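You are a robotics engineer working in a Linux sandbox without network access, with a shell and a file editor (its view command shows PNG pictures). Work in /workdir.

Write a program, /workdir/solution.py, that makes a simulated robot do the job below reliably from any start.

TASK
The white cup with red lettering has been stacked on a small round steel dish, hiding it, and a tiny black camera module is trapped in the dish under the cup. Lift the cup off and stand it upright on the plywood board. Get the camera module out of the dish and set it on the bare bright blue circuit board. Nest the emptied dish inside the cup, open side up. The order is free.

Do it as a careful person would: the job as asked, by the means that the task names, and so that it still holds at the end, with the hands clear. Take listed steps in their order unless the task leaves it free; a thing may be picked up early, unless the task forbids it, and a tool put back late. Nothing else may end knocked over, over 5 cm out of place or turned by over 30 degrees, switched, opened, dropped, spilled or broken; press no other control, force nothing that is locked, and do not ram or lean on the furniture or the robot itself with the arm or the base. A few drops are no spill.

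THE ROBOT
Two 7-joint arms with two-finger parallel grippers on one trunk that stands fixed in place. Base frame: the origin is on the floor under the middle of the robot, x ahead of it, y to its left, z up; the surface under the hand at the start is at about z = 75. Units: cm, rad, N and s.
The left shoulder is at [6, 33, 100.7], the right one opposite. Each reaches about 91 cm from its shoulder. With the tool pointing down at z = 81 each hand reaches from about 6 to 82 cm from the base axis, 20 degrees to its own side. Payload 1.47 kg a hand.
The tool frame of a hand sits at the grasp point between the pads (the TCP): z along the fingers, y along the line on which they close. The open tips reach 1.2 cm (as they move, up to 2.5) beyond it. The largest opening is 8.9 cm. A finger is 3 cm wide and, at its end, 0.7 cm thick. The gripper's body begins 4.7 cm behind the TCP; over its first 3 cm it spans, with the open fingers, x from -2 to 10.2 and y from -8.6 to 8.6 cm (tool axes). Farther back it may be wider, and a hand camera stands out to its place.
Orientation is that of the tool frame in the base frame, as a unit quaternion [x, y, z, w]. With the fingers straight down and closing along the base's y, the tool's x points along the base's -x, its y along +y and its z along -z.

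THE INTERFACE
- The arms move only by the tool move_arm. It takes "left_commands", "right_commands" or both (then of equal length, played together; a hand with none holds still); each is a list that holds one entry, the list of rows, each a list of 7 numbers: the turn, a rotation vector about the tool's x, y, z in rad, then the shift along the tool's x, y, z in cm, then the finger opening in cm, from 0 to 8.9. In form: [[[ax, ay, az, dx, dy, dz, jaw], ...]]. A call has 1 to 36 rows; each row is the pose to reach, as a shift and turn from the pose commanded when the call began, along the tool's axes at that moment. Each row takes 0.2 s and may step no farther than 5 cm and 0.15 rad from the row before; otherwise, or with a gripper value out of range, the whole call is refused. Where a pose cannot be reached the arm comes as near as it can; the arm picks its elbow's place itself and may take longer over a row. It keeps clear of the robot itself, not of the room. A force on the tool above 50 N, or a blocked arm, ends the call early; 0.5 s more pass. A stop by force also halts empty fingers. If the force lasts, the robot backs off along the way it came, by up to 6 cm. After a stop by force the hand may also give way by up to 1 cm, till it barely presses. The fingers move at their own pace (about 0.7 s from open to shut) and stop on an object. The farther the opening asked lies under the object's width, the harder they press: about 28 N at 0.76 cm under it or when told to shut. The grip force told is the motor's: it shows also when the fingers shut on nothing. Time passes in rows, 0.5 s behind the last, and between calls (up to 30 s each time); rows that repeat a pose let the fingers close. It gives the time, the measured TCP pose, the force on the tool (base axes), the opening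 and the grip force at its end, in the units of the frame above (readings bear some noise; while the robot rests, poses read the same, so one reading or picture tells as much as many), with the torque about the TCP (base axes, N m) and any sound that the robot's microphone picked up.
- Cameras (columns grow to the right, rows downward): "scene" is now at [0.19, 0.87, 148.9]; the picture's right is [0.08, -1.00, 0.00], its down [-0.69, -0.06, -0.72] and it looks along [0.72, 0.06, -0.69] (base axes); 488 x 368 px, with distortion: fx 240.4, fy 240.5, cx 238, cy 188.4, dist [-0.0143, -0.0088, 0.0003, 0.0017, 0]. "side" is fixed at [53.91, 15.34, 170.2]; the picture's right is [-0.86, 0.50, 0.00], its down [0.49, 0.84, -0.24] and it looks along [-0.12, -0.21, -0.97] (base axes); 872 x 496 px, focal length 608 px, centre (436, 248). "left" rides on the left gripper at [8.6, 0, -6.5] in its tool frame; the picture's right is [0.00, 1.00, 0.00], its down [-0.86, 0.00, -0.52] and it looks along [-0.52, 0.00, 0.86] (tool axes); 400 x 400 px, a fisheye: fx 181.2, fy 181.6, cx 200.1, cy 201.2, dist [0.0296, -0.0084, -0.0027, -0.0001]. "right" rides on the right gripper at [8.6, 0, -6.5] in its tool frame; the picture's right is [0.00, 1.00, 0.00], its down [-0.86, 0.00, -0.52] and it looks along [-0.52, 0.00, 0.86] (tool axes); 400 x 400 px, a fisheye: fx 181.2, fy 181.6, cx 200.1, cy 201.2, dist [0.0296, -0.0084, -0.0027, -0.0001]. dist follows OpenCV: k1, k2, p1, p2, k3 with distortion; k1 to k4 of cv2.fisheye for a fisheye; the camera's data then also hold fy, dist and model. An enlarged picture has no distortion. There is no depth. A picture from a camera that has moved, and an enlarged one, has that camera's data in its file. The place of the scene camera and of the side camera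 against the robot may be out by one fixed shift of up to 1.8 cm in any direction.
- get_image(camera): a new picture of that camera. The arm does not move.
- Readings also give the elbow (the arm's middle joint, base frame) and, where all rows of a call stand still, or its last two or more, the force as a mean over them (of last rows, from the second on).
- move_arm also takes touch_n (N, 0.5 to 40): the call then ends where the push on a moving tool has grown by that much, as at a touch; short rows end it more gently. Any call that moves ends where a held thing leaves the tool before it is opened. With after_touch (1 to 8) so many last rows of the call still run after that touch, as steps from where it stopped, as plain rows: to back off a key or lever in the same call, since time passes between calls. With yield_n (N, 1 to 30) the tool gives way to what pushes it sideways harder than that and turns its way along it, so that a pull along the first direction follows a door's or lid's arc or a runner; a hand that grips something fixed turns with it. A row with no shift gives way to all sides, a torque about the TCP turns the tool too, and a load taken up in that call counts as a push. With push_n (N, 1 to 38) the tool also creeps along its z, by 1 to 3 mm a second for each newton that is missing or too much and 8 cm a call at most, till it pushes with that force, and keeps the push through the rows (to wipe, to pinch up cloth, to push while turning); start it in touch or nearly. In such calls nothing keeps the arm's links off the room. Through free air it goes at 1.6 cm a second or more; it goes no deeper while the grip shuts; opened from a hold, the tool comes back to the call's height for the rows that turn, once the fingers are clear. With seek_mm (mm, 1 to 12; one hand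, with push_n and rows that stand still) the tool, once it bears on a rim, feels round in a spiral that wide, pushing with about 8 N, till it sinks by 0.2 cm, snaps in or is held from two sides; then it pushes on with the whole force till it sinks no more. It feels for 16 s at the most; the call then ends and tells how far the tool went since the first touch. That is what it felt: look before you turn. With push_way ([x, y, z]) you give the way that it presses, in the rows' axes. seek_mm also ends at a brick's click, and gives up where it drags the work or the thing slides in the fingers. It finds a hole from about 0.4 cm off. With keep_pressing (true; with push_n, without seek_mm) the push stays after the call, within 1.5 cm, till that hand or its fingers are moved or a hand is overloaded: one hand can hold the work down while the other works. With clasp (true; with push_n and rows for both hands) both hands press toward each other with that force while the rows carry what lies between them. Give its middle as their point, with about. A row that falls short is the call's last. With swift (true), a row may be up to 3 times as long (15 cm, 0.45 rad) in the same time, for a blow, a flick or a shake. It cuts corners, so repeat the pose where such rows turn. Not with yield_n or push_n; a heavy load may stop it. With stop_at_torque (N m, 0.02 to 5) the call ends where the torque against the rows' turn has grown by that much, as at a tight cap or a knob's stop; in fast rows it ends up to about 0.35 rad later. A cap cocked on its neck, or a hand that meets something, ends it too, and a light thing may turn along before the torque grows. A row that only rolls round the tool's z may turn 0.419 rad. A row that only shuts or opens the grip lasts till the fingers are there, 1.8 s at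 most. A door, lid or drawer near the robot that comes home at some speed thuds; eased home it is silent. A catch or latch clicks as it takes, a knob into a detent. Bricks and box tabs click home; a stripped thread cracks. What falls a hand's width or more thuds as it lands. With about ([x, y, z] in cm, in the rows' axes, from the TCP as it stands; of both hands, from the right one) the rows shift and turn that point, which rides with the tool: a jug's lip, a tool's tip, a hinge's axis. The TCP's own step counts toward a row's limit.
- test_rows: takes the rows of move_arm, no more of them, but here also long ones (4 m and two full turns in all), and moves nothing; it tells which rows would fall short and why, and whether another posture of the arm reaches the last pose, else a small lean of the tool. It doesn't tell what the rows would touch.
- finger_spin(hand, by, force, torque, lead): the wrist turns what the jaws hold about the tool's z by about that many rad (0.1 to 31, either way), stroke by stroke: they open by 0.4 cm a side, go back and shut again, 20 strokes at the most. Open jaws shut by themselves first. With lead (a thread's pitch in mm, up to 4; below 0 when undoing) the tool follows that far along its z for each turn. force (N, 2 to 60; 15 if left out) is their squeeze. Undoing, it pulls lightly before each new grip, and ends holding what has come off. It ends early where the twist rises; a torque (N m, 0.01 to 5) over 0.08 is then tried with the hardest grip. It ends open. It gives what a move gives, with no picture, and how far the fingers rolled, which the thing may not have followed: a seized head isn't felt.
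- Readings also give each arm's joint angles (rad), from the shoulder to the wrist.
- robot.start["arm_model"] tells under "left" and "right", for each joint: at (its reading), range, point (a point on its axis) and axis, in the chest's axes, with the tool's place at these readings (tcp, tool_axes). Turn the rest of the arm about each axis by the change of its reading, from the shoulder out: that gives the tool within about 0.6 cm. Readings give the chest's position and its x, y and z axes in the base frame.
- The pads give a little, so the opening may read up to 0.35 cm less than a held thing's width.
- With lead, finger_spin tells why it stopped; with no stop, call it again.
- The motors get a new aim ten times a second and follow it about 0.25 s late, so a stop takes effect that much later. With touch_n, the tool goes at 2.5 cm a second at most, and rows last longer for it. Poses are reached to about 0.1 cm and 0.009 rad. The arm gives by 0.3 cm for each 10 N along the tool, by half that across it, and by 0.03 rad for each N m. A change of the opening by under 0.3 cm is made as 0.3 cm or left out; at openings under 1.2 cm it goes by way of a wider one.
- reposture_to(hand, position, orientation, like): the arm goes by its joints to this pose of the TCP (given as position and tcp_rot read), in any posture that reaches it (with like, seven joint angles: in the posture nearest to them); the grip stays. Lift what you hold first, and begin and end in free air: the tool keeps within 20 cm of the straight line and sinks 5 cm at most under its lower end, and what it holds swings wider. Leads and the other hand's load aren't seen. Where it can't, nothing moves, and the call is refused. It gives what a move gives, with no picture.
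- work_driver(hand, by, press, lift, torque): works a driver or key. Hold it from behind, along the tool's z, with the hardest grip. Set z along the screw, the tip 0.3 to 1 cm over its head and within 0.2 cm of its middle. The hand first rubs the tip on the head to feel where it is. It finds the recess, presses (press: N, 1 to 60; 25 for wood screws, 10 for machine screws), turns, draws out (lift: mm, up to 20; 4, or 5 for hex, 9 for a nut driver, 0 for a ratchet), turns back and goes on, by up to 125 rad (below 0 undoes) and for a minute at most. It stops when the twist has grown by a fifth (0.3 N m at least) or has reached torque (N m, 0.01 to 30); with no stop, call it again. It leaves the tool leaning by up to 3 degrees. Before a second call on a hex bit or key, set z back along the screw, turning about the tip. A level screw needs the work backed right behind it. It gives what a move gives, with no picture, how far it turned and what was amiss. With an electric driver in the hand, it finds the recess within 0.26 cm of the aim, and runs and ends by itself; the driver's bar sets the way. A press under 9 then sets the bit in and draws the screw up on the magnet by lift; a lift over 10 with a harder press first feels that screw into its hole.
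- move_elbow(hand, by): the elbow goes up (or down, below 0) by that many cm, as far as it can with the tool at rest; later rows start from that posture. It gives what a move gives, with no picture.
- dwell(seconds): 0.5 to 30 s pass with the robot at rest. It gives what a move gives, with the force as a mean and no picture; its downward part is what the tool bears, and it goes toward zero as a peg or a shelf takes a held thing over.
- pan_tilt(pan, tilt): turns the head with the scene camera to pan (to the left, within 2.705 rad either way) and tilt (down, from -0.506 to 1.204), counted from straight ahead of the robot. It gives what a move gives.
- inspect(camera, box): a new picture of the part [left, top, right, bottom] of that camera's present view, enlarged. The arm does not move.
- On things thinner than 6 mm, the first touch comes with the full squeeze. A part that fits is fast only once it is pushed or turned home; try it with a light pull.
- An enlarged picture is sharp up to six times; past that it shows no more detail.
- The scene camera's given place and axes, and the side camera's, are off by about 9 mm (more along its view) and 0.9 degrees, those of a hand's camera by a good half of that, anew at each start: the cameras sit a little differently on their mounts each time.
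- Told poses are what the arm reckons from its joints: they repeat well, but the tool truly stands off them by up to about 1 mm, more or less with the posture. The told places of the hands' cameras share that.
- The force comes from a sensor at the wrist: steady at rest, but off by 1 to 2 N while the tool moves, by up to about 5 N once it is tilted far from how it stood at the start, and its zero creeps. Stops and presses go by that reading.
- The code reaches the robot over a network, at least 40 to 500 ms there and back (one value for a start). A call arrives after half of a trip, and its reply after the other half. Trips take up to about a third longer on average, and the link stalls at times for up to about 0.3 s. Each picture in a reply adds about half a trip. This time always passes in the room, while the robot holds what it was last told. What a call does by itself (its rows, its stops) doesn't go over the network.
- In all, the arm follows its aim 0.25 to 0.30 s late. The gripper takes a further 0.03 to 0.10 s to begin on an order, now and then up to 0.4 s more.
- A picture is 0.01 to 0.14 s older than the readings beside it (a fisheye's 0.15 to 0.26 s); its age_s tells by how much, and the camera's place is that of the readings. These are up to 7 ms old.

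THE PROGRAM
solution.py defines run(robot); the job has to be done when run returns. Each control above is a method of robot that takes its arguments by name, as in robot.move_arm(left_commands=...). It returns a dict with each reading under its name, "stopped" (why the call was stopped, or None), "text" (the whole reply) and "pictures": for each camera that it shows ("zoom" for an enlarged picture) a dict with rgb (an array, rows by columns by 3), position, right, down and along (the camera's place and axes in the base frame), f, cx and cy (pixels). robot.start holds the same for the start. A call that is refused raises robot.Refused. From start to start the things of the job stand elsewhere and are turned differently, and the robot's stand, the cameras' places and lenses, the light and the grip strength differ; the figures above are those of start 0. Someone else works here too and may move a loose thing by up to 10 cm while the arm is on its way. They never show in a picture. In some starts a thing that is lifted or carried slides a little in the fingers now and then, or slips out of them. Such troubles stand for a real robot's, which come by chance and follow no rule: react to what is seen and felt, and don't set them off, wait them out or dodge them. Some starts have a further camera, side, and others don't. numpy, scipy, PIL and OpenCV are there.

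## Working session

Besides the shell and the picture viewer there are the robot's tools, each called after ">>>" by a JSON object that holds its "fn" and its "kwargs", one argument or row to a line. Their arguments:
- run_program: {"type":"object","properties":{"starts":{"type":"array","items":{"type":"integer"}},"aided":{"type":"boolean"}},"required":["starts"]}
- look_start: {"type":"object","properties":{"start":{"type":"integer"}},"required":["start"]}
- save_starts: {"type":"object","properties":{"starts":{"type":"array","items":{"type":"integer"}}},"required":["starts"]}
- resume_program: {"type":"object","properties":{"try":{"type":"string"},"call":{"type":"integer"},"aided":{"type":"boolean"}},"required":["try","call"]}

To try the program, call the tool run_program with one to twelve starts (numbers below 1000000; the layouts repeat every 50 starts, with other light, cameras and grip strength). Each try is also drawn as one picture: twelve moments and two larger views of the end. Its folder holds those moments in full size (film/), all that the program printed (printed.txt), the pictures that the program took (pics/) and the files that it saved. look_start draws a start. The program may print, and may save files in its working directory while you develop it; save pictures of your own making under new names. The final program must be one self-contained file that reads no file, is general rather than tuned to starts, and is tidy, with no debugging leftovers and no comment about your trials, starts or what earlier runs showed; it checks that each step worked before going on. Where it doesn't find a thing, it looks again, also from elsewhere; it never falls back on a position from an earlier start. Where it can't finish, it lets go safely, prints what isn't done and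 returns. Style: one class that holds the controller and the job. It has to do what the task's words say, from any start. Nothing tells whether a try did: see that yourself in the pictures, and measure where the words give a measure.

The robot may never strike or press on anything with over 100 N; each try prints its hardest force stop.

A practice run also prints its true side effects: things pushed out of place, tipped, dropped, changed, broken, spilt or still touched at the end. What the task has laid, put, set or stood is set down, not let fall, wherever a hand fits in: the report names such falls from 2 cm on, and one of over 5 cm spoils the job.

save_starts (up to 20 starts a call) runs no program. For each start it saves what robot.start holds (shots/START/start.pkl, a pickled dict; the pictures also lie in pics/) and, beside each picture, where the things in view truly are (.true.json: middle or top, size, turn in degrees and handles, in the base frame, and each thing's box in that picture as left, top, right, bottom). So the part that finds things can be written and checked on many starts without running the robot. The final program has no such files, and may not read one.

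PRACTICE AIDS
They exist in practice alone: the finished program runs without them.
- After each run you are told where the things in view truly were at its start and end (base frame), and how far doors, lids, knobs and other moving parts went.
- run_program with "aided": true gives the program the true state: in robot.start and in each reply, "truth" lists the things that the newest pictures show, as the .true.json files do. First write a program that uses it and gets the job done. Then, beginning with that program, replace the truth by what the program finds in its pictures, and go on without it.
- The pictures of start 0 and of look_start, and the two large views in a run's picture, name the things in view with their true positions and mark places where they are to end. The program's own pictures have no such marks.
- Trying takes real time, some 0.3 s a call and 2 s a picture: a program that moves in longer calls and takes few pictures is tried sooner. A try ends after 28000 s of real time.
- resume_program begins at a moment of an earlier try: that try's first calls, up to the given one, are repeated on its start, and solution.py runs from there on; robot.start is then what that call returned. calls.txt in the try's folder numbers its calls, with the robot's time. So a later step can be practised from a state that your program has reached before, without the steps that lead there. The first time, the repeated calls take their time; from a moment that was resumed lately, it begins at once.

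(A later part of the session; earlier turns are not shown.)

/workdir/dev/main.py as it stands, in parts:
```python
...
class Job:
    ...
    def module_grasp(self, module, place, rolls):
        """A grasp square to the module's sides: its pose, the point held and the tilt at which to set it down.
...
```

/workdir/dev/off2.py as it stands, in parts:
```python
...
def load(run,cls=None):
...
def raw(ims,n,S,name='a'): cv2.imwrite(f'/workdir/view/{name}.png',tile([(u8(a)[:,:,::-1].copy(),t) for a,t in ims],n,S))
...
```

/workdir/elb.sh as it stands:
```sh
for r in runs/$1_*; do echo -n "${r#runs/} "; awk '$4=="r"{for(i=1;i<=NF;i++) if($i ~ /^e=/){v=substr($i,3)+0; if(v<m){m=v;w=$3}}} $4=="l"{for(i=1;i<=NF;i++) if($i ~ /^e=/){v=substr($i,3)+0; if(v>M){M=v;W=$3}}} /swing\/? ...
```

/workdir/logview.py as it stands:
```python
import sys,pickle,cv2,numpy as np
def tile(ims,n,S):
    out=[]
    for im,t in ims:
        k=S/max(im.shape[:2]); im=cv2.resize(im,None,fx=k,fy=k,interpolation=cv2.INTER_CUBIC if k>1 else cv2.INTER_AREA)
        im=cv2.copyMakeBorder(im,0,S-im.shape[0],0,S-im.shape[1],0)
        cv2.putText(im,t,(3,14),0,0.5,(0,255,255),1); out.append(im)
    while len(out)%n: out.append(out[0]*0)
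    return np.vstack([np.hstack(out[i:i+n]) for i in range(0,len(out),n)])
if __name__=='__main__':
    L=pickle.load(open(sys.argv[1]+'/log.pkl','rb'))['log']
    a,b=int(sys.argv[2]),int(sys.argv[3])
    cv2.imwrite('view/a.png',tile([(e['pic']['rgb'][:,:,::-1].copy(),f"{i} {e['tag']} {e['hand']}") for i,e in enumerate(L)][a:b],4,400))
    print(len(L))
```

>>> {"fn": "run_program", "kwargs": {
  "starts": [1219,1221,1223,1225,1228,1232,1235,1236,1242,1243,1246,1262]
}}

```text
start 1219: the program ran to its end; ended at 164 s after 117 calls; force stops 0; side effects: none; picture: runs/029_start1219/film.png
truly, at the start (base frame, cm): white tool cup middle [46.8, -12.0, 81.7], turned 90.0 degrees; plywood work board middle [43.0, 8.3, 75.4], turned -66.0 degrees; blue main board middle [49.4, -24.9, 75.1], turned 148.0 degrees; black board brush middle [55.5, 11.5, 75.8], turned 87.0 degrees; steel tweezers middle [34.7, -39.0, 75.4], turned 90.0 degrees; tweezers leg middle [35.3, -40.0, 75.4], turned to -0.0 degrees (shut 0.0, open 5.0)
truly, at the end (base frame, cm): white tool cup middle [43.1, 8.0, 81.2], turned 110.0 degrees; plywood work board middle [43.0, 8.3, 75.4], turned -66.0 degrees; camera module middle [49.2, -25.4, 75.6], turned 99.0 degrees; blue main board middle [49.4, -24.9, 75.1], turned 148.0 degrees; steel parts dish middle [42.6, 7.9, 77.0], turned 111.0 degrees; tweezers leg middle [35.3, -40.0, 75.4], turned to -0.0 degrees (shut 0.0, open 5.0); steel tweezers middle [34.7, -39.0, 75.4], turned 90.0 degrees; white adaptor box middle [56.5, -55.0, 78.0], turned 86.0 degrees; red glue box middle [67.5, 46.0, 81.0], turned 95.0 degrees; pale phone mid-frame middle [59.0, -28.0, 75.3], turned 95.0 degrees; red screwdriver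 middle [57.5, 27.5, 75.6], turned 160.0 degrees
truly, parts that move: tweezers leg turns from 0 (shut) to 5 (open) degrees: -0 at the start, -0 to -0 on the way, -0 at the end; red main switch turns from -12 (shut) to 12 (open) degrees: 12 at the start, 12 to 12 on the way, 12 at the end
Done.

start 1221: the program ran to its end; ended at 164 s after 122 calls; force stops 0; side effects: none; picture: runs/029_start1221/film.png
truly, at the start (base frame, cm): white tool cup middle [46.8, -7.0, 81.7], turned 90.0 degrees; plywood work board middle [31.3, 15.1, 75.4], turned -100.0 degrees; blue main board middle [62.9, 1.9, 75.1], turned -173.0 degrees; black board brush middle [55.5, 16.5, 75.8], turned 87.0 degrees; red screwdriver middle [57.5, 32.5, 75.6], turned 160.0 degrees; solder reel middle [64.0, 12.5, 76.3], turned 90.0 degrees; tweezers leg middle [35.3, -35.0, 75.4], turned to -0.0 degrees (shut 0.0, open 5.0); steel tweezers middle [34.7, -34.0, 75.4], turned 90.0 degrees; pale phone mid-frame middle [59.0, -23.0, 75.3], turned 95.0 degrees; dark phone mid-frame middle [69.0, 29.5, 75.3], turned 82.0 degrees
truly, at the end (base frame, cm): white tool cup middle [31.0, 15.2, 81.2], turned 120.0 degrees; plywood work board middle [31.3, 15.1, 75.4], turned -100.0 degrees; blue main board middle [62.9, 1.9, 75.1], turned -173.0 degrees; steel parts dish middle [30.4, 15.1, 77.0], turned 99.0 degrees; tweezers leg middle [35.3, -35.0, 75.4], turned to -0.0 degrees (shut 0.0, open 5.0); steel tweezers middle [34.7, -34.0, 75.4], turned 90.0 degrees; white adaptor box middle [56.5, -50.0, 78.0], turned 86.0 degrees; red screwdriver middle [57.5, 32.5, 75.6], turned 160.0 degrees; red glue box middle [67.5, 51.0, 81.0], turned 95.0 degrees; pale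 phone mid-frame middle [59.0, -23.0, 75.3], turned 95.0 degrees; black board brush middle [55.5, 16.5, 75.8], turned 87.0 degrees
truly, parts that move: tweezers leg turns from 0 (shut) to 5 (open) degrees: -0 at the start, -0 to -0 on the way, -0 at the end; red main switch turns from -12 (shut) to 12 (open) degrees: 12 at the start, 12 to 12 on the way, 12 at the end
Done.

start 1223: the program ran to its end; ended at 220 s after 126 calls; force stops 0; side effects: none; picture: runs/029_start1223/film.png
truly, at the start (base frame, cm): white tool cup middle [46.8, -17.0, 81.7], turned 90.0 degrees; plywood work board middle [47.0, 10.0, 75.4], turned 90.0 degrees; blue main board middle [59.1, -14.4, 75.1], turned -140.0 degrees; black board brush middle [55.5, 6.5, 75.8], turned 87.0 degrees
truly, at the end (base frame, cm): white tool cup middle [46.9, 9.9, 81.2], turned 116.0 degrees; plywood work board middle [47.0, 10.0, 75.4], turned 90.0 degrees; camera module middle [59.5, -14.8, 75.6], turned 109.0 degrees; blue main board middle [59.1, -14.4, 75.1], turned -140.0 degrees; steel parts dish middle [46.2, 9.9, 77.0], turned 114.0 degrees; tweezers leg middle [35.3, -45.0, 75.4], turned to -0.0 degrees (shut 0.0, open 5.0); steel tweezers middle [34.7, -44.0, 75.4], turned 90.0 degrees; pale phone mid-frame middle [59.0, -33.0, 75.3], turned 95.0 degrees; red glue box middle [67.5, 41.0, 81.0], turned 95.0 degrees; white adaptor box middle [56.5, -60.0, 78.0], turned 86.0 degrees; red screwdriver middle [57.5, 22.5, 75.6], turned 160.0 degrees
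truly, parts that move: tweezers leg turns from 0 (shut) to 5 (open) degrees: -0 at the start, -0 to -0 on the way, -0 at the end; phone louder key slides from 0 (shut) to 1 (open) mm: -0 at the start, -0 to -0 on the way, -0 at the end
Done.

start 1225: the program ran to its end; ended at 233 s after 141 calls; force stops 0; side effects: none; picture: runs/029_start1225/film.png
truly, at the start (base frame, cm): white tool cup middle [41.8, -17.0, 81.7], turned 90.0 degrees; plywood work board middle [31.3, 22.8, 75.4], turned 165.0 degrees; blue main board middle [50.7, -17.1, 75.1], turned 34.0 degrees; black board brush middle [50.5, 6.5, 75.8], turned 87.0 degrees; red screwdriver middle [52.5, 22.5, 75.6], turned 160.0 degrees; solder reel middle [59.0, 2.5, 76.3], turned 90.0 degrees
truly, at the end (base frame, cm): white tool cup middle [31.5, 22.9, 81.2], turned 132.0 degrees; plywood work board middle [31.3, 22.8, 75.4], turned 165.0 degrees; camera module middle [50.4, -16.7, 75.5], turned 110.0 degrees; blue main board middle [50.7, -17.0, 75.1], turned 33.0 degrees; steel parts dish middle [31.0, 22.7, 77.0], turned 168.0 degrees; tweezers leg middle [30.3, -45.0, 75.4], turned to -0.0 degrees (shut 0.0, open 5.0); steel tweezers middle [29.7, -44.0, 75.4], turned 90.0 degrees; red glue box middle [62.5, 41.0, 81.0], turned 95.0 degrees; pale phone mid-frame middle [54.0, -33.0, 75.3], turned 95.0 degrees; white adaptor box middle [51.5, -60.0, 78.0], turned 86.0 degrees; red tool kit box middle [64.0, 40.2, 77.1], turned 84.0 degrees; red screwdriver middle [52.5, 22.5, 75.6], turned 160.0 degrees; small white cable box middle [66.5, -49.5, 76.5], turned 162.0 degrees
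truly, parts that move: tweezers leg turns from 0 (shut) to 5 (open) degrees: -0 at the start, -0 to -0 on the way, -0 at the end; phone louder key slides from 0 (shut) to 1 (open) mm: -0 at the start, -0 to -0 on the way, -0 at the end; phone quieter key slides from 0 (shut) to 1 (open) mm: -0 at the start, -0 to -0 on the way, -0 at the end
Trouble: the dish is not in the fingers.
Done.

start 1228: the program ran to its end; ended at 174 s after 117 calls; force stops 0; side effects: none; picture: runs/029_start1228/film.png
truly, at the start (base frame, cm): white tool cup middle [41.8, -17.0, 81.7], turned 90.0 degrees; plywood work board middle [34.8, 2.4, 75.4], turned -138.0 degrees; blue main board middle [60.4, -4.9, 75.1], turned -123.0 degrees; black board brush middle [50.5, 6.5, 75.8], turned 87.0 degrees; solder reel middle [59.0, 2.5, 76.3], turned 90.0 degrees; red screwdriver middle [52.5, 22.5, 75.6], turned 160.0 degrees
truly, at the end (base frame, cm): white tool cup middle [34.9, 2.6, 81.2], turned 118.0 degrees; plywood work board middle [34.8, 2.4, 75.4], turned -138.0 degrees; blue main board middle [60.4, -4.9, 75.1], turned -123.0 degrees; steel parts dish middle [34.4, 2.2, 77.0], turned 117.0 degrees; tweezers leg middle [30.3, -45.0, 75.4], turned to -0.0 degrees (shut 0.0, open 5.0); steel tweezers middle [29.7, -44.0, 75.4], turned 90.0 degrees; red glue box middle [62.5, 41.0, 81.0], turned 95.0 degrees; pale phone mid-frame middle [54.0, -33.0, 75.3], turned 95.0 degrees; white adaptor box middle [51.5, -60.0, 78.0], turned 86.0 degrees; red tool kit box middle [64.0, 40.2, 77.1], turned 84.0 degrees; red screwdriver middle [52.5, 22.5, 75.6], turned 160.0 degrees; small white cable box middle [66.5, -49.5, 76.5], turned 162.0 degrees
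truly, parts that move: tweezers leg turns from 0 (shut) to 5 (open) degrees: -0 at the start, -0 to -0 on the way, -0 at the end; phone louder key slides from 0 (shut) to 1 (open) mm: -0 at the start, -0 to -0 on the way, -0 at the end; phone quieter key slides from 0 (shut) to 1 (open) mm: -0 at the start, -0 to -0 on the way, -0 at the end
Done.

start 1232: the program ran to its end; ended at 210 s after 120 calls; force stops 0; side effects: none; picture: runs/029_start1232/film.png
truly, at the start (base frame, cm): white tool cup middle [41.8, -12.0, 81.7], turned 90.0 degrees; plywood work board middle [30.8, 4.6, 75.4], turned 180.0 degrees; blue main board middle [57.5, -12.0, 75.1], turned -179.0 degrees; black board brush middle [50.5, 11.5, 75.8], turned 87.0 degrees; solder reel middle [59.0, 7.5, 76.3], turned 90.0 degrees; red screwdriver middle [52.5, 27.5, 75.6], turned 160.0 degrees; dark phone mid-frame middle [64.0, 24.5, 75.3], turned 82.0 degrees
truly, at the end (base frame, cm): white tool cup middle [30.8, 4.7, 81.2], turned 116.0 degrees; plywood work board middle [30.8, 4.6, 75.4], turned 180.0 degrees; camera module middle [57.6, -12.6, 75.6], turned 141.0 degrees; blue main board middle [57.5, -12.0, 75.1], turned -179.0 degrees; steel parts dish middle [30.2, 4.5, 77.0], turned 114.0 degrees; tweezers leg middle [30.3, -40.0, 75.4], turned to -0.0 degrees (shut 0.0, open 5.0); steel tweezers middle [29.7, -39.0, 75.4], turned 90.0 degrees; white adaptor box middle [51.5, -55.0, 78.0], turned 86.0 degrees; red glue box middle [62.5, 46.0, 81.0], turned 95.0 degrees; pale phone mid-frame middle [54.0, -28.0, 75.3], turned 95.0 degrees; red screwdriver middle [52.5, 27.5, 75.6], turned 160.0 degrees; red tool kit box middle [64.0, 45.2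, 77.1], turned 84.0 degrees; small white cable box middle [66.5, -44.5, 76.5], turned 162.0 degrees
truly, parts that move: tweezers leg turns from 0 (shut) to 5 (open) degrees: -0 at the start, -0 to -0 on the way, -0 at the end; phone quieter key slides from 0 (shut) to 1 (open) mm: -0 at the start, -0 to -0 on the way, -0 at the end; phone power key slides from 0 (shut) to 1 (open) mm: -0 at the start, -0 to -0 on the way, -0 at the end; red main switch turns from -12 (shut) to 12 (open) degrees: 12 at the start, 12 to 12 on the way, 12 at the end
Done.

start 1235: the program ran to its end; ended at 162 s after 118 calls; force stops 0; side effects: none; picture: runs/029_start1235/film.png
truly, at the start (base frame, cm): white tool cup middle [46.8, -7.0, 81.7], turned 90.0 degrees; plywood work board middle [37.2, 15.5, 75.4], turned -67.0 degrees; blue main board middle [62.1, -3.3, 75.1], turned -116.0 degrees; black board brush middle [55.5, 16.5, 75.8], turned 87.0 degrees; solder reel middle [64.0, 12.5, 76.3], turned 90.0 degrees; red screwdriver middle [57.5, 32.5, 75.6], turned 160.0 degrees; tweezers leg middle [35.3, -35.0, 75.4], turned to -0.0 degrees (shut 0.0, open 5.0); steel tweezers middle [34.7, -34.0, 75.4], turned 90.0 degrees; pale phone mid-frame middle [59.0, -23.0, 75.3], turned 95.0 degrees; dark phone mid-frame middle [69.0, 29.5, 75.3], turned 82.0 degrees
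truly, at the end (base frame, cm): white tool cup middle [37.3, 15.6, 81.2], turned 113.0 degrees; plywood work board middle [37.2, 15.5, 75.4], turned -67.0 degrees; blue main board middle [62.1, -3.3, 75.1], turned -116.0 degrees; steel parts dish middle [36.9, 15.4, 77.0], turned 111.0 degrees; tweezers leg middle [35.3, -35.0, 75.4], turned to -0.0 degrees (shut 0.0, open 5.0); steel tweezers middle [34.7, -34.0, 75.4], turned 90.0 degrees; white adaptor box middle [56.5, -50.0, 78.0], turned 86.0 degrees; red screwdriver middle [57.5, 32.5, 75.6], turned 160.0 degrees; red glue box middle [67.5, 51.0, 81.0], turned 95.0 degrees; pale phone mid-frame middle [59.0, -23.0, 75.3], turned 95.0 degrees; black board brush middle [55.5, 16.5, 75.8], turned 87.0 degrees
truly, parts that move: tweezers leg turns from 0 (shut) to 5 (open) degrees: -0 at the start, -0 to -0 on the way, -0 at the end; red main switch turns from -12 (shut) to 12 (open) degrees: 12 at the start, 12 to 12 on the way, 12 at the end
Done.

start 1236: the program ran to its end; ended at 159 s after 122 calls; force stops 0; side effects: none; picture: runs/029_start1236/film.png
truly, at the start (base frame, cm): white tool cup middle [41.8, -7.0, 81.7], turned 90.0 degrees; plywood work board middle [42.0, 20.0, 75.4], turned 90.0 degrees; blue main board middle [40.3, -18.6, 75.1], turned -53.0 degrees; black board brush middle [50.5, 16.5, 75.8], turned 87.0 degrees; solder reel middle [59.0, 12.5, 76.3], turned 90.0 degrees; tweezers leg middle [30.3, -35.0, 75.4], turned to -0.0 degrees (shut 0.0, open 5.0); steel tweezers middle [29.7, -34.0, 75.4], turned 90.0 degrees; pale phone mid-frame middle [54.0, -23.0, 75.3], turned 95.0 degrees
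truly, at the end (base frame, cm): white tool cup middle [41.7, 19.9, 81.2], turned 118.0 degrees; plywood work board middle [42.0, 20.0, 75.4], turned 90.0 degrees; camera module middle [40.8, -18.2, 75.5], turned 124.0 degrees; blue main board middle [40.4, -18.6, 75.1], turned -53.0 degrees; steel parts dish middle [41.0, 19.9, 77.0], turned 120.0 degrees; tweezers leg middle [30.3, -35.0, 75.4], turned to -0.0 degrees (shut 0.0, open 5.0); steel tweezers middle [29.7, -34.0, 75.4], turned 90.0 degrees; white adaptor box middle [51.5, -50.0, 78.0], turned 86.0 degrees; red screwdriver middle [52.5, 32.5, 75.6], turned 160.0 degrees; red glue box middle [62.5, 51.0, 81.0], turned 95.0 degrees; pale phone mid-frame middle [54.0, -23.0, 75.3], turned 95.0 degrees; black board brush middle [50.5, 16.5, 75.8], turned 87.0 degrees; red tool kit box middle [64.0, 50.2, 77.1], turned 84.0 degrees; small white cable box middle [66.5, -39.5, 76.5], turned 162.0 degrees; dark phone mid-frame middle [64.0, 29.5, 75.3], turned 82.0 degrees
truly, parts that move: tweezers leg turns from 0 (shut) to 5 (open) degrees: -0 at the start, -0 to -0 on the way, -0 at the end; red main switch turns from -12 (shut) to 12 (open) degrees: 12 at the start, 12 to 12 on the way, 12 at the end; phone power key slides from 0 (shut) to 1 (open) mm: -0 at the start, -0 to -0 on the way, -0 at the end
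Done.

start 1242: the program ran to its end; ended at 245 s after 164 calls; force stops 0; side effects: none; picture: runs/029_start1242/film.png
truly, at the start (base frame, cm): white tool cup middle [46.8, -12.0, 81.7], turned 90.0 degrees; plywood work board middle [42.8, 18.2, 75.4], turned -88.0 degrees; blue main board middle [54.4, -13.3, 75.1], turned 172.0 degrees; tweezers leg middle [35.3, -40.0, 75.4], turned to -0.0 degrees (shut 0.0, open 5.0); steel tweezers middle [34.7, -39.0, 75.4], turned 90.0 degrees; pale phone mid-frame middle [59.0, -28.0, 75.3], turned 95.0 degrees; black board brush middle [55.5, 11.5, 75.8], turned 87.0 degrees
truly, at the end (base frame, cm): white tool cup middle [42.7, 18.3, 81.2], turned 116.0 degrees; plywood work board middle [42.8, 18.2, 75.4], turned -88.0 degrees; camera module middle [54.4, -13.9, 75.6], turned 111.0 degrees; blue main board middle [54.4, -13.3, 75.1], turned 172.0 degrees; steel parts dish middle [42.2, 18.5, 77.0], turned 103.0 degrees; tweezers leg middle [35.3, -40.0, 75.4], turned to -0.0 degrees (shut 0.0, open 5.0); steel tweezers middle [34.7, -39.0, 75.4], turned 90.0 degrees; white adaptor box middle [56.5, -55.0, 78.0], turned 86.0 degrees; red glue box middle [67.5, 46.0, 81.0], turned 95.0 degrees; pale phone mid-frame middle [59.0, -28.0, 75.3], turned 95.0 degrees; red screwdriver middle [57.5, 27.5, 75.6], turned 160.0 degrees
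truly, parts that move: tweezers leg turns from 0 (shut) to 5 (open) degrees: -0 at the start, -0 to -0 on the way, -0 at the end; red main switch turns from -12 (shut) to 12 (open) degrees: 12 at the start, 12 to 12 on the way, 12 at the end
Trouble: the dish is not in the fingers.
Trouble: the dish is not in the fingers.
Done.

start 1243: the program ran to its end; ended at 183 s after 122 calls; force stops 0; side effects: none; picture: runs/029_start1243/film.png
truly, at the start (base frame, cm): white tool cup middle [51.8, -17.0, 81.7], turned 90.0 degrees; plywood work board middle [38.1, 10.1, 75.4], turned -93.0 degrees; blue main board middle [49.8, -4.1, 75.1], turned -172.0 degrees; black board brush middle [60.5, 6.5, 75.8], turned 87.0 degrees; solder reel middle [69.0, 2.5, 76.3], turned 90.0 degrees
truly, at the end (base frame, cm): white tool cup middle [38.2, 9.9, 81.2], turned 169.0 degrees; plywood work board middle [38.1, 10.1, 75.4], turned -93.0 degrees; camera module middle [50.0, -4.7, 75.6], turned 123.0 degrees; blue main board middle [49.8, -4.1, 75.1], turned -172.0 degrees; steel parts dish middle [37.9, 9.7, 77.0], turned 123.0 degrees; steel tweezers middle [39.7, -44.0, 75.4], turned 90.0 degrees; tweezers leg middle [40.3, -45.0, 75.4], turned to -0.0 degrees (shut 0.0, open 5.0); pale phone mid-frame middle [64.0, -33.0, 75.3], turned 95.0 degrees; white adaptor box middle [61.5, -60.0, 78.0], turned 86.0 degrees
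truly, parts that move: tweezers leg turns from 0 (shut) to 5 (open) degrees: -0 at the start, -0 to -0 on the way, -0 at the end
Done.

start 1246: the program ran to its end; ended at 214 s after 121 calls; force stops 0; side effects: none; picture: runs/029_start1246/film.png
truly, at the start (base frame, cm): white tool cup middle [51.8, -7.0, 81.7], turned 90.0 degrees; plywood work board middle [45.7, 13.7, 75.4], turned 83.0 degrees; blue main board middle [60.4, 1.0, 75.1], turned 173.0 degrees; black board brush middle [60.5, 16.5, 75.8], turned 87.0 degrees; steel tweezers middle [39.7, -34.0, 75.4], turned 90.0 degrees; tweezers leg middle [40.3, -35.0, 75.4], turned to -0.0 degrees (shut 0.0, open 5.0)
truly, at the end (base frame, cm): white tool cup middle [45.4, 13.4, 81.2], turned 112.0 degrees; plywood work board middle [45.7, 13.7, 75.4], turned 83.0 degrees; camera module middle [60.3, 0.6, 75.5], turned 59.0 degrees; blue main board middle [60.4, 0.9, 75.1], turned 173.0 degrees; steel parts dish middle [45.1, 13.5, 77.0], turned 108.0 degrees; steel tweezers middle [39.7, -34.0, 75.4], turned 90.0 degrees; tweezers leg middle [40.3, -35.0, 75.4], turned to -0.0 degrees (shut 0.0, open 5.0); white adaptor box middle [61.5, -50.0, 78.0], turned 86.0 degrees; red screwdriver middle [62.5, 32.5, 75.6], turned 160.0 degrees
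truly, parts that move: tweezers leg turns from 0 (shut) to 5 (open) degrees: -0 at the start, -0 to -0 on the way, -0 at the end
Done.

start 1262: the program ran to its end; ended at 217 s after 136 calls; force stops 0; side effects: none; picture: runs/029_start1262/film.png
truly, at the start (base frame, cm): white tool cup middle [46.8, -12.0, 81.7], turned 90.0 degrees; plywood work board middle [35.9, 8.5, 75.4], turned 130.0 degrees; blue main board middle [58.0, -10.7, 75.1], turned 127.0 degrees; pale phone mid-frame middle [59.0, -28.0, 75.3], turned 95.0 degrees; tweezers leg middle [35.3, -40.0, 75.4], turned to -0.0 degrees (shut 0.0, open 5.0); steel tweezers middle [34.7, -39.0, 75.4], turned 90.0 degrees; black board brush middle [55.5, 11.5, 75.8], turned 87.0 degrees; solder reel middle [64.0, 7.5, 76.3], turned 90.0 degrees
truly, at the end (base frame, cm): white tool cup middle [35.7, 8.5, 81.2], turned 133.0 degrees; plywood work board middle [35.9, 8.5, 75.4], turned 130.0 degrees; camera module middle [57.6, -11.2, 75.6], turned 113.0 degrees; blue main board middle [58.0, -10.7, 75.1], turned 127.0 degrees; steel parts dish middle [35.2, 8.1, 77.0], turned 120.0 degrees; tweezers leg middle [35.3, -40.0, 75.4], turned to -0.0 degrees (shut 0.0, open 5.0); steel tweezers middle [34.7, -39.0, 75.4], turned 90.0 degrees; white adaptor box middle [56.5, -55.0, 78.0], turned 86.0 degrees; red glue box middle [67.5, 46.0, 81.0], turned 95.0 degrees; pale phone mid-frame middle [59.0, -28.0, 75.3], turned 95.0 degrees; red screwdriver middle [57.5, 27.5, 75.6], turned 160.0 degrees
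truly, parts that move: tweezers leg turns from 0 (shut) to 5 (open) degrees: -0 at the start, -0 to -0 on the way, -0 at the end; phone louder key slides from 0 (shut) to 1 (open) mm: -0 at the start, -0 to -0 on the way, -0 at the end
Trouble: the dish is not in the fingers.
Done.
```

```bash
cd /workdir; cat > t26.py <<'EOF'
import sys; sys.path.insert(0,'dev')
from off2 import *
ims=[]
for r in sorted(glob.glob('/workdir/runs/'+sys.argv[1]+'_*')):
    s,V=load(r)
    for key in ('check_module/zoom','check_dish/zoom'):
        vs=[v for v in V if v['tag'].endswith(key)]
        ims.append((vs[-1]['rgb'] if vs else np.zeros((9,9,3)),r.split('start')[-1]))
raw(ims,6,210)
EOF
python t26.py 029; bash elb.sh 029; grep -c "swing/move" runs/029_*/log.txt
```

```text
029_start1219 -36 survey/swing 37 survey/swing
029_start1221 -35 survey/swing 40 nest_dish/rise/move
029_start1223 -36 survey/swing 38 survey/swing
029_start1225 -40 nest_dish/sight/hover/swing 36 survey/swing
029_start1228 -40 set_module/locate/locate/sight/hover/swing 36 survey/swing
029_start1232 -37 set_module/locate/locate/sight/hover/swing 35 survey/swing
029_start1235 -35 survey/swing 32 survey/swing
029_start1236 -36 survey/swing 40 nest_dish/locate/sight/hover/swing
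029_start1242 -36 survey/swing 36 survey/swing
029_start1243 -36 survey/swing 37 survey/swing
029_start1246 -36 survey/swing 36 survey/swing
029_start1262 -36 survey/swing 37 survey/swing
runs/029_start1219/log.txt:0
runs/029_start1221/log.txt:0
runs/029_start1223/log.txt:0
runs/029_start1225/log.txt:0
runs/029_start1228/log.txt:0
runs/029_start1232/log.txt:0
runs/029_start1235/log.txt:0
runs/029_start1236/log.txt:0
runs/029_start1242/log.txt:0
runs/029_start1243/log.txt:0
runs/029_start1246/log.txt:0
runs/029_start1262/log.txt:0
```

View /workdir/view/a.png

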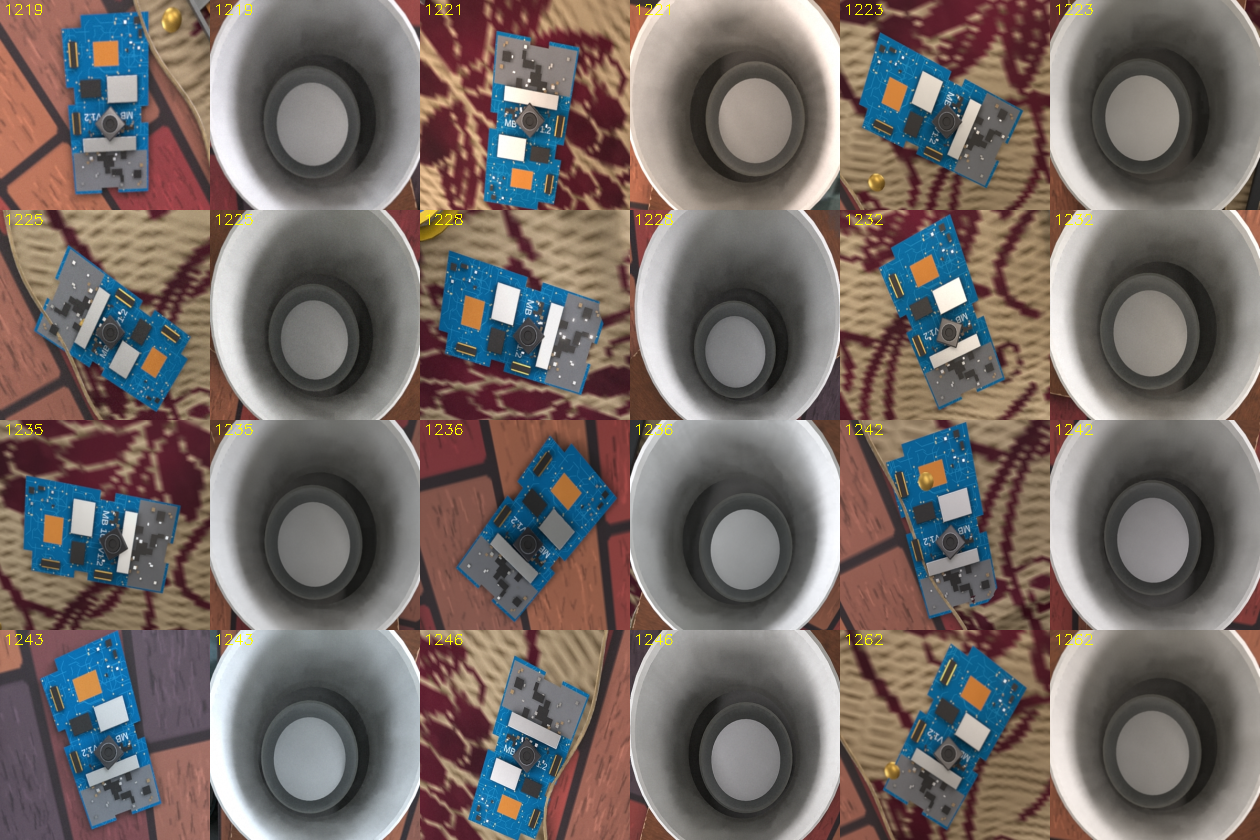

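```bash
cd /workdir; for r in 1225 1242 1262; do echo == $r; grep -B3 -A6 "Trouble" runs/029_start$r/log.txt | cut -c1-175; done; cat dev/x3.py dev/x4.py dev/x5.py
```

```text
== 1225
92 t=151.0 job/nest_dish/grip/set_jaw r [39.39, -15.95, 78.09] q=0.6,-0.1,-0.7 e=-29 F=[-1.1, 0.1, 3.2] op=0.97 
93 t=153.7 job/nest_dish/carry/move r [39.4, -16.03, 81.63] q=0.6,-0.1,-0.7 e=-31 F=[-0.2, 0.2, -0.1] op=0.73 
94 t=156.7 job/nest_dish/carry/move r [34.41, -1.73, 81.72] q=0.8,0.1,-1.1 e=-27 F=[0.0, 0.4, 0.2] op=0.0 stopped in row 12 (right hand): the held thing left the tool; the com
Trouble: the dish is not in the fingers.
95 t=158.0 job/let_go/release/set_jaw r [34.41, -1.74, 81.72] q=0.8,0.1,-1.1 e=-27 F=[0.0, 0.3, 0.1] op=0.0 
96 t=160.0 job/let_go/rise/move r [34.45, -1.76, 95.02] q=0.8,0.1,-1.1 e=-32 F=[-0.3, 0.4, 0.2] op=0.0 
97 t=162.4 job/nest_dish/locate/sight/hover/swing r [34.5, 14.69, 94.93] q=1.0,0.0,-0.9 e=-21 F=[-0.3, 0.7, -0.3] op=0.0 
98 t=164.6 job/nest_dish/locate/sight/hover/settle/move r [34.47, 14.88, 95.04] q=1.0,0.0,-0.9 e=-21 F=[-0.4, 0.3, 0.2] op=2.2 
   SPOT job/nest_dish/locate/sight cup 1.00 [31.52 22.96 86.2   0.  ] #34
   CIRCLE job/nest_dish/locate/measure 1.00 [31.53 22.93 86.71  0.  ] #35
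== 1242
88 t=134.6 job/nest_dish/move r [44.29, -11.24, 77.91] q=0.6,-0.0,-0.7 e=-27 F=[-0.1, 0.2, 0.3] op=2.21 
89 t=135.9 job/nest_dish/grip/set_jaw r [44.37, -11.19, 78.16] q=0.6,-0.0,-0.7 e=-27 F=[-1.0, -0.7, 3.0] op=1.03 
90 t=138.6 job/nest_dish/carry/move r [44.33, -11.25, 82.7] q=0.5,-0.0,-0.7 e=-28 F=[-0.3, -0.3, 0.0] op=0.0 stopped in row 10 (right hand): the held thing left the tool; the 
Trouble: the dish is not in the fingers.
91 t=139.8 job/let_go/release/set_jaw r [44.34, -11.25, 82.7] q=0.5,-0.0,-0.7 e=-28 F=[-0.2, -0.1, 0.0] op=0.0 
92 t=141.8 job/let_go/rise/move r [44.32, -11.29, 95.06] q=0.5,-0.0,-0.7 e=-32 F=[-0.1, 0.2, 0.1] op=0.0 
93 t=143.3 job/nest_dish/locate/sight/hover/swing r [44.1, 9.81, 94.95] q=0.8,0.0,-0.9 e=-22 F=[0.0, 0.1, 0.2] op=0.0 
   SPOT job/nest_dish/locate/sight cup 1.00 [42.81 18.16 86.2   0.  ] #34
   CIRCLE job/nest_dish/locate/measure 1.00 [42.81 18.26 86.39  0.  ] #35
96 t=146.0 job/nest_dish/sight/hover/swing r [44.21, -20.31, 94.99] q=0.4,-0.1,-0.9 e=-34 F=[-0.5, 0.0, 0.2] op=0.0 
--
115 t=172.9 job/nest_dish/grip/set_jaw r [35.61, -7.95, 78.06] q=0.8,-0.1,-0.7 e=-28 F=[-0.8, -0.1, 3.1] op=1.0 
116 t=175.9 job/nest_dish/carry/move r [35.6, -7.97, 82.95] q=0.8,-0.1,-0.7 e=-30 F=[-0.2, 0.2, -0.4] op=0.68 
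117 t=177.8 job/nest_dish/carry/move r [37.91, 0.68, 82.86] q=0.8,-0.0,-0.9 e=-25 F=[0.1, 0.2, -0.1] op=0.0 stopped in row 6 (right hand): the held thing left the tool; the co
Trouble: the dish is not in the fingers.
118 t=179.0 job/let_go/release/set_jaw r [37.93, 0.68, 82.87] q=0.8,-0.0,-0.9 e=-25 F=[-0.2, 0.1, 0.0] op=0.0 
119 t=180.9 job/let_go/rise/move r [37.98, 0.7, 95.02] q=0.8,0.0,-0.8 e=-29 F=[-0.4, 0.2, 0.3] op=0.0 
120 t=182.6 job/nest_dish/locate/sight/hover/swing r [44.15, 9.86, 94.96] q=0.8,0.0,-0.9 e=-22 F=[-0.7, -0.3, 0.1] op=0.0 
   SPOT job/nest_dish/locate/sight cup 1.00 [42.81 18.11 86.2   0.  ] #42
   CIRCLE job/nest_dish/locate/measure 1.00 [42.83 18.17 86.35  0.  ] #43
123 t=185.2 job/nest_dish/sight/hover/swing r [40.38, -7.75, 94.97] q=0.7,-0.0,-0.9 e=-32 F=[-0.1, 0.0, -0.1] op=0.0 
== 1262
86 t=139.7 job/nest_dish/move r [44.22, -11.28, 77.91] q=0.5,-0.0,-0.8 e=-27 F=[-0.3, 0.1, 0.1] op=2.21 
87 t=141.1 job/nest_dish/grip/set_jaw r [44.29, -11.26, 78.21] q=0.5,-0.0,-0.7 e=-27 F=[-1.0, -0.4, 3.4] op=1.01 
88 t=143.7 job/nest_dish/carry/move r [44.27, -11.31, 82.8] q=0.5,-0.0,-0.7 e=-29 F=[0.0, 0.2, -0.2] op=0.0 stopped in row 10 (right hand): the held thing left the tool; the c
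Trouble: the dish is not in the fingers.
89 t=144.9 job/let_go/release/set_jaw r [44.28, -11.31, 82.8] q=0.5,-0.0,-0.7 e=-29 F=[-0.1, 0.1, -0.3] op=0.0 
90 t=147.0 job/let_go/rise/move r [44.24, -11.3, 95.03] q=0.5,-0.0,-0.7 e=-32 F=[-0.1, 0.1, 0.2] op=0.0 
91 t=148.4 job/nest_dish/locate/sight/hover/swing r [37.19, -0.05, 94.98] q=0.7,0.1,-0.9 e=-30 F=[0.0, 0.1, 0.0] op=0.0 
   SPOT job/nest_dish/locate/sight cup 1.00 [35.99  8.22 86.2   0.  ] #34
   CIRCLE job/nest_dish/locate/measure 1.00 [35.99  8.35 86.29  0.  ] #35
94 t=151.7 job/nest_dish/sight/hover/swing r [44.13, -20.2, 95.03] q=0.4,-0.1,-0.9 e=-34 F=[-0.1, 0.0, -0.1] op=0.0 
class Thrower(Dev):
    throw = False
    def carry(s, *a):
        if s.throw and s.load['name'] == MODULE:
            s.throw = False; rng = s.rng; D = s.things[DISH]
            while True:
                p = (D[:2] + s.things[BOARD][:2]) / 2 + rng.uniform(-12, 12, 2)
                if s.distance(p, D) > 6 and p[0] > 34 and s.slack(np.r_[p, 90]) > 6 and s.distance(p, s.things[CUP]) > 14 and s.height_at(s.grid(p, 8, 1).reshape(-1, 2)).max() < 80: break
            yaw = s.yaw_at(p, rng.uniform(2, 4))
            s.travel(np.r_[p, 77.5 + rng.choice([2, 3, 4])], yaw, 0.8 * s.heading(s.bearing(p) + rng.uniform(-1, 1)))
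            s.call('move_arm', **{s.hand + '_commands': [[[0, 0, 0, 0, 0, 0, 2.5]] * 3]})
            s.send([np.zeros(6)] * 2)
        return super().carry(*a)
    def module_grasp(s, m):
        r = super().module_grasp(m); t = s.truth['camera module']
        print('NOTE grasp', s.module_face, 'true', t['tilt'], t['centre'], 'd=%.2f' % s.distance(m, t['centre']), 'tilts %.2f %.2f' % (np.linalg.norm(r[0][2]), r[2])); return r
def make(robot): return Thrower(robot)
def job(s):
    s.rng = np.random.default_rng(int(abs(s.state['right_position'][0]) * 1000))
    s.survey(); s.attempt(s.stand_cup, s.check_cup)
    for k in range(3):
        s.throw = True
        try: s.set_module()
        except (RuntimeError, LookupError) as e: print('Trouble', e); s.let_go()
        ok = s.attempt(s.set_module, s.check_module); t = s.truth['camera module']
        print('NOTE result', ok, t['tilt'], t['centre'], s.state['time_s'])
        if not ok: break
def job(s):
    rng = np.random.default_rng(int(abs(s.state['right_position'][0]) * 1000))
    s.survey(); s.attempt(s.stand_cup, s.check_cup); s.attempt(s.set_module, s.check_module)
    s.take_hand_for(DISH, CUP); turned = 0
    for k in range(9):
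        try:
            s.jaw[s.hand] = 2.2; s.locate(CUP); dish = s.locate(DISH); s.map_heights(); t = s.truth['steel parts dish']
            print('NOTE dish', s.dish_upturned, t['tilt'], t['centre'], 'd=%.2f' % s.distance(dish, t['centre']), 'to cup %.1f' % s.distance(dish, s.things[CUP]), 'cup', s.truth['white tool cup']['centre'])
            if s.dish_upturned: turned += 1; s.turn_dish_over(); continue
            if turned >= 3: break
            grasp, yaw, lean = s.easiest(s.wall_grasps(dish, 2.7, dish[2] - HEIGHT[DISH] + FLOOR + TIP))
            s.poise(grasp, yaw, lean); s.lower(grasp, 0.8, 2); s.move(s.pose()[0] + [0, 0, 0.05])
            s.grip(DISH, (0.4, 1.4), s.disc(dish, RADIUS[DISH], dish[2] - 3.4))
            cup = s.things[CUP]; way = s.things[BOARD][:2] * 0.3 + np.array([48, -5]) * 0.7 - cup[:2]
            p = cup[:2] + rng.uniform(9, 15) * s.heading(np.arctan2(way[1], way[0]) + rng.uniform(-0.6, 0.6))
            s.travel(np.r_[p, 91], s.yaw_at(p))
            s.call('move_arm', **{s.hand + '_commands': [[[0, 0, 0, 0, 0, 0, 2.5]] * 3]})
            s.send([np.zeros(6)] * 2)
        except (RuntimeError, LookupError) as e:
            if 'fingers' not in str(e) or 'missed' in str(e): print('Trouble', e)
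            s.let_go()
    print('NOTE end', s.attempt(s.nest_dish, s.check_dish))
def job(s):
    rng = np.random.default_rng(int(abs(s.state['right_position'][0]) * 1000))
    s.survey(); s.attempt(s.stand_cup, s.check_cup)
    s.take_hand_for(MODULE, BOARD); s.jaw[s.hand] = 2.2; s.locate(BOARD); s.locate(DISH); s.map_heights()
    def true():
        t = s.truth['camera module']; return np.r_[t['centre'][:2], t['foot_top_z'][1], np.radians(t['yaw'])], t
    for k in range(7):
        try:
            B = s.locate(BOARD)
            m, t = true(); s.things[MODULE] = m
            for off in (rng.uniform(-5, 5, 2), np.zeros(2)):
                place = m + np.r_[off, 0, 0]; s.hover(place)
                s.zoom(place, 8); s.log[-1].update(tag='S', place=place)
            m, t = true(); s.things[MODULE] = m
            s.zoom(m, 2.6); s.log[-1].update(tag='M', place=m)
            (grasp, yaw, lean), held, tilt = s.module_grasp(m, s.lane(B), [])
            s.poise(grasp, yaw, lean); s.lower(grasp, 0.6, 2); s.move(s.pose()[0] + [0, 0, 0.1])
            s.grip(MODULE, (0.55, 1.8), s.disc(m, 0.9, 75)); s.rise(81)
            p = B[:2] + rng.uniform(-3.8, 3.8) * s.heading(B[3]) + rng.uniform(-1.8, 1.8) * s.heading(B[3] + np.pi / 2)
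            s.settle(np.r_[p, 81], s.yaw_at(p, rng.uniform(2, 4)), rng.uniform(-0.3, 0.3, 2) * 2)
            s.move(np.r_[p, 78 + rng.choice([1, 2, 2.5])])
            s.release(2.2); s.rise(); s.look()
        except RuntimeError as e:
            print('Trouble', e); s.let_go(); s.look()
```

```bash
cd /workdir; cat t20.py; python t20.py '022_*' '023_*' '026_*' '028_*' '029_*' 2>&1 | tail -40
```

```text
import glob,re,sys
for r in sorted(sum([glob.glob('runs/'+p) for p in sys.argv[1:]],[])):
    try: L=open(r+'/log.txt').read().splitlines()
    except: continue
    out=[];g=None
    for l in L:
        m=re.match(r'(\d+) t=([\d.]+) (\S+) (\w) \[([^\]]*)\]',l)
        if not m: continue
        t=float(m[2]); p=[float(x) for x in m[5].split(',')]
        if 'grip/set_jaw' in m[3]: g=(t,p,m[3].split('/')[1][:8]); path=0; last=p
        elif g:
            path+=sum((a-b)**2 for a,b in zip(p,last))**.5; last=p
            if 'left the tool' in l: out.append('%s SLIP t=%.1f path=%.0f z+%.1f %s'%(g[2],t-g[0],path,p[2]-g[1][2],m[3].split('/')[-1])); g=None
            elif 'release' in m[3]: out.append('%s ok %.0f'%(g[2][:6],t-g[0])); g=None
    if any('SLIP' in o for o in out): print(r[5:],' | '.join(out[:7]))
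022_start720 stand_ ok 13 | set_mo ok 26 | nest_dis SLIP t=7.8 path=16 z+9.9 rise | nest_d ok 20
022_start747 stand_ ok 14 | set_modu SLIP t=6.7 path=16 z+0.5 lower | nest_d ok 24
023_start1044 stand_ ok 18 | set_mo ok 15 | nest_dis SLIP t=5.6 path=15 z+4.9 carry | nest_dis SLIP t=7.5 path=17 z+6.2 carry | nest_d ok 21
023_start720 stand_ ok 13 | set_modu SLIP t=6.4 path=22 z+2.3 carry | set_modu SLIP t=3.0 path=3 z+3.1 carry | set_mo ok 24 | set_mo ok 22 | set_mo ok 22 | set_mo ok 22
023_start739 stand_ ok 16 | set_mo ok 16 | nest_dis SLIP t=10.8 path=47 z+14.1 settle | nest_dis SLIP t=1.5 path=2 z+2.3 nest_dish | nest_d ok 18
023_start801 stand_ ok 15 | set_modu SLIP t=8.8 path=16 z+0.6 lower | nest_d ok 25
023_start826 stand_ ok 16 | set_mo ok 14 | nest_dis SLIP t=9.8 path=28 z+12.6 rise | nest_d ok 14 | nest_d ok 21 | stand_ ok 26
023_start845 stand_ ok 13 | set_mo ok 14 | nest_dis SLIP t=7.0 path=19 z+4.4 settle | nest_d ok 20
026_start1102 stand_ ok 14 | set_mo ok 11 | nest_dis SLIP t=1.3 path=2 z+2.0 carry | nest_dis SLIP t=4.0 path=12 z+3.8 carry | nest_dis SLIP t=3.8 path=9 z+3.9 carry | nest_d ok 22
026_start826 stand_ ok 14 | set_mo ok 13 | nest_dis SLIP t=2.3 path=4 z+3.8 carry | nest_d ok 24
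029_start1225 stand_ ok 16 | set_mo ok 13 | nest_dis SLIP t=5.7 path=19 z+3.6 move | nest_d ok 25
029_start1242 stand_ ok 14 | set_mo ok 12 | nest_dis SLIP t=2.7 path=5 z+4.5 move | nest_dis SLIP t=4.9 path=14 z+4.8 move | nest_d ok 23
029_start1262 stand_ ok 15 | set_mo ok 13 | nest_dis SLIP t=2.6 path=5 z+4.6 move | nest_d ok 24
```

```bash
cd /workdir; python - <<'EOF'
s=open('dev/x3.py').read()
s=s.replace("def module_grasp(s, m):","def module_grasp(s, m, *a):").replace("super().module_grasp(m)","super().module_grasp(m, *a)")
s=s.replace("        s.throw = True\n","        s.throw = True; s.rolls_left = 6\n")
open('dev/x3.py','w').write(s)
EOF
cat dev/main.py dev/dbg.py dev/x3.py > solution.py; python -c "import solution"
```

```text
(no output)
```

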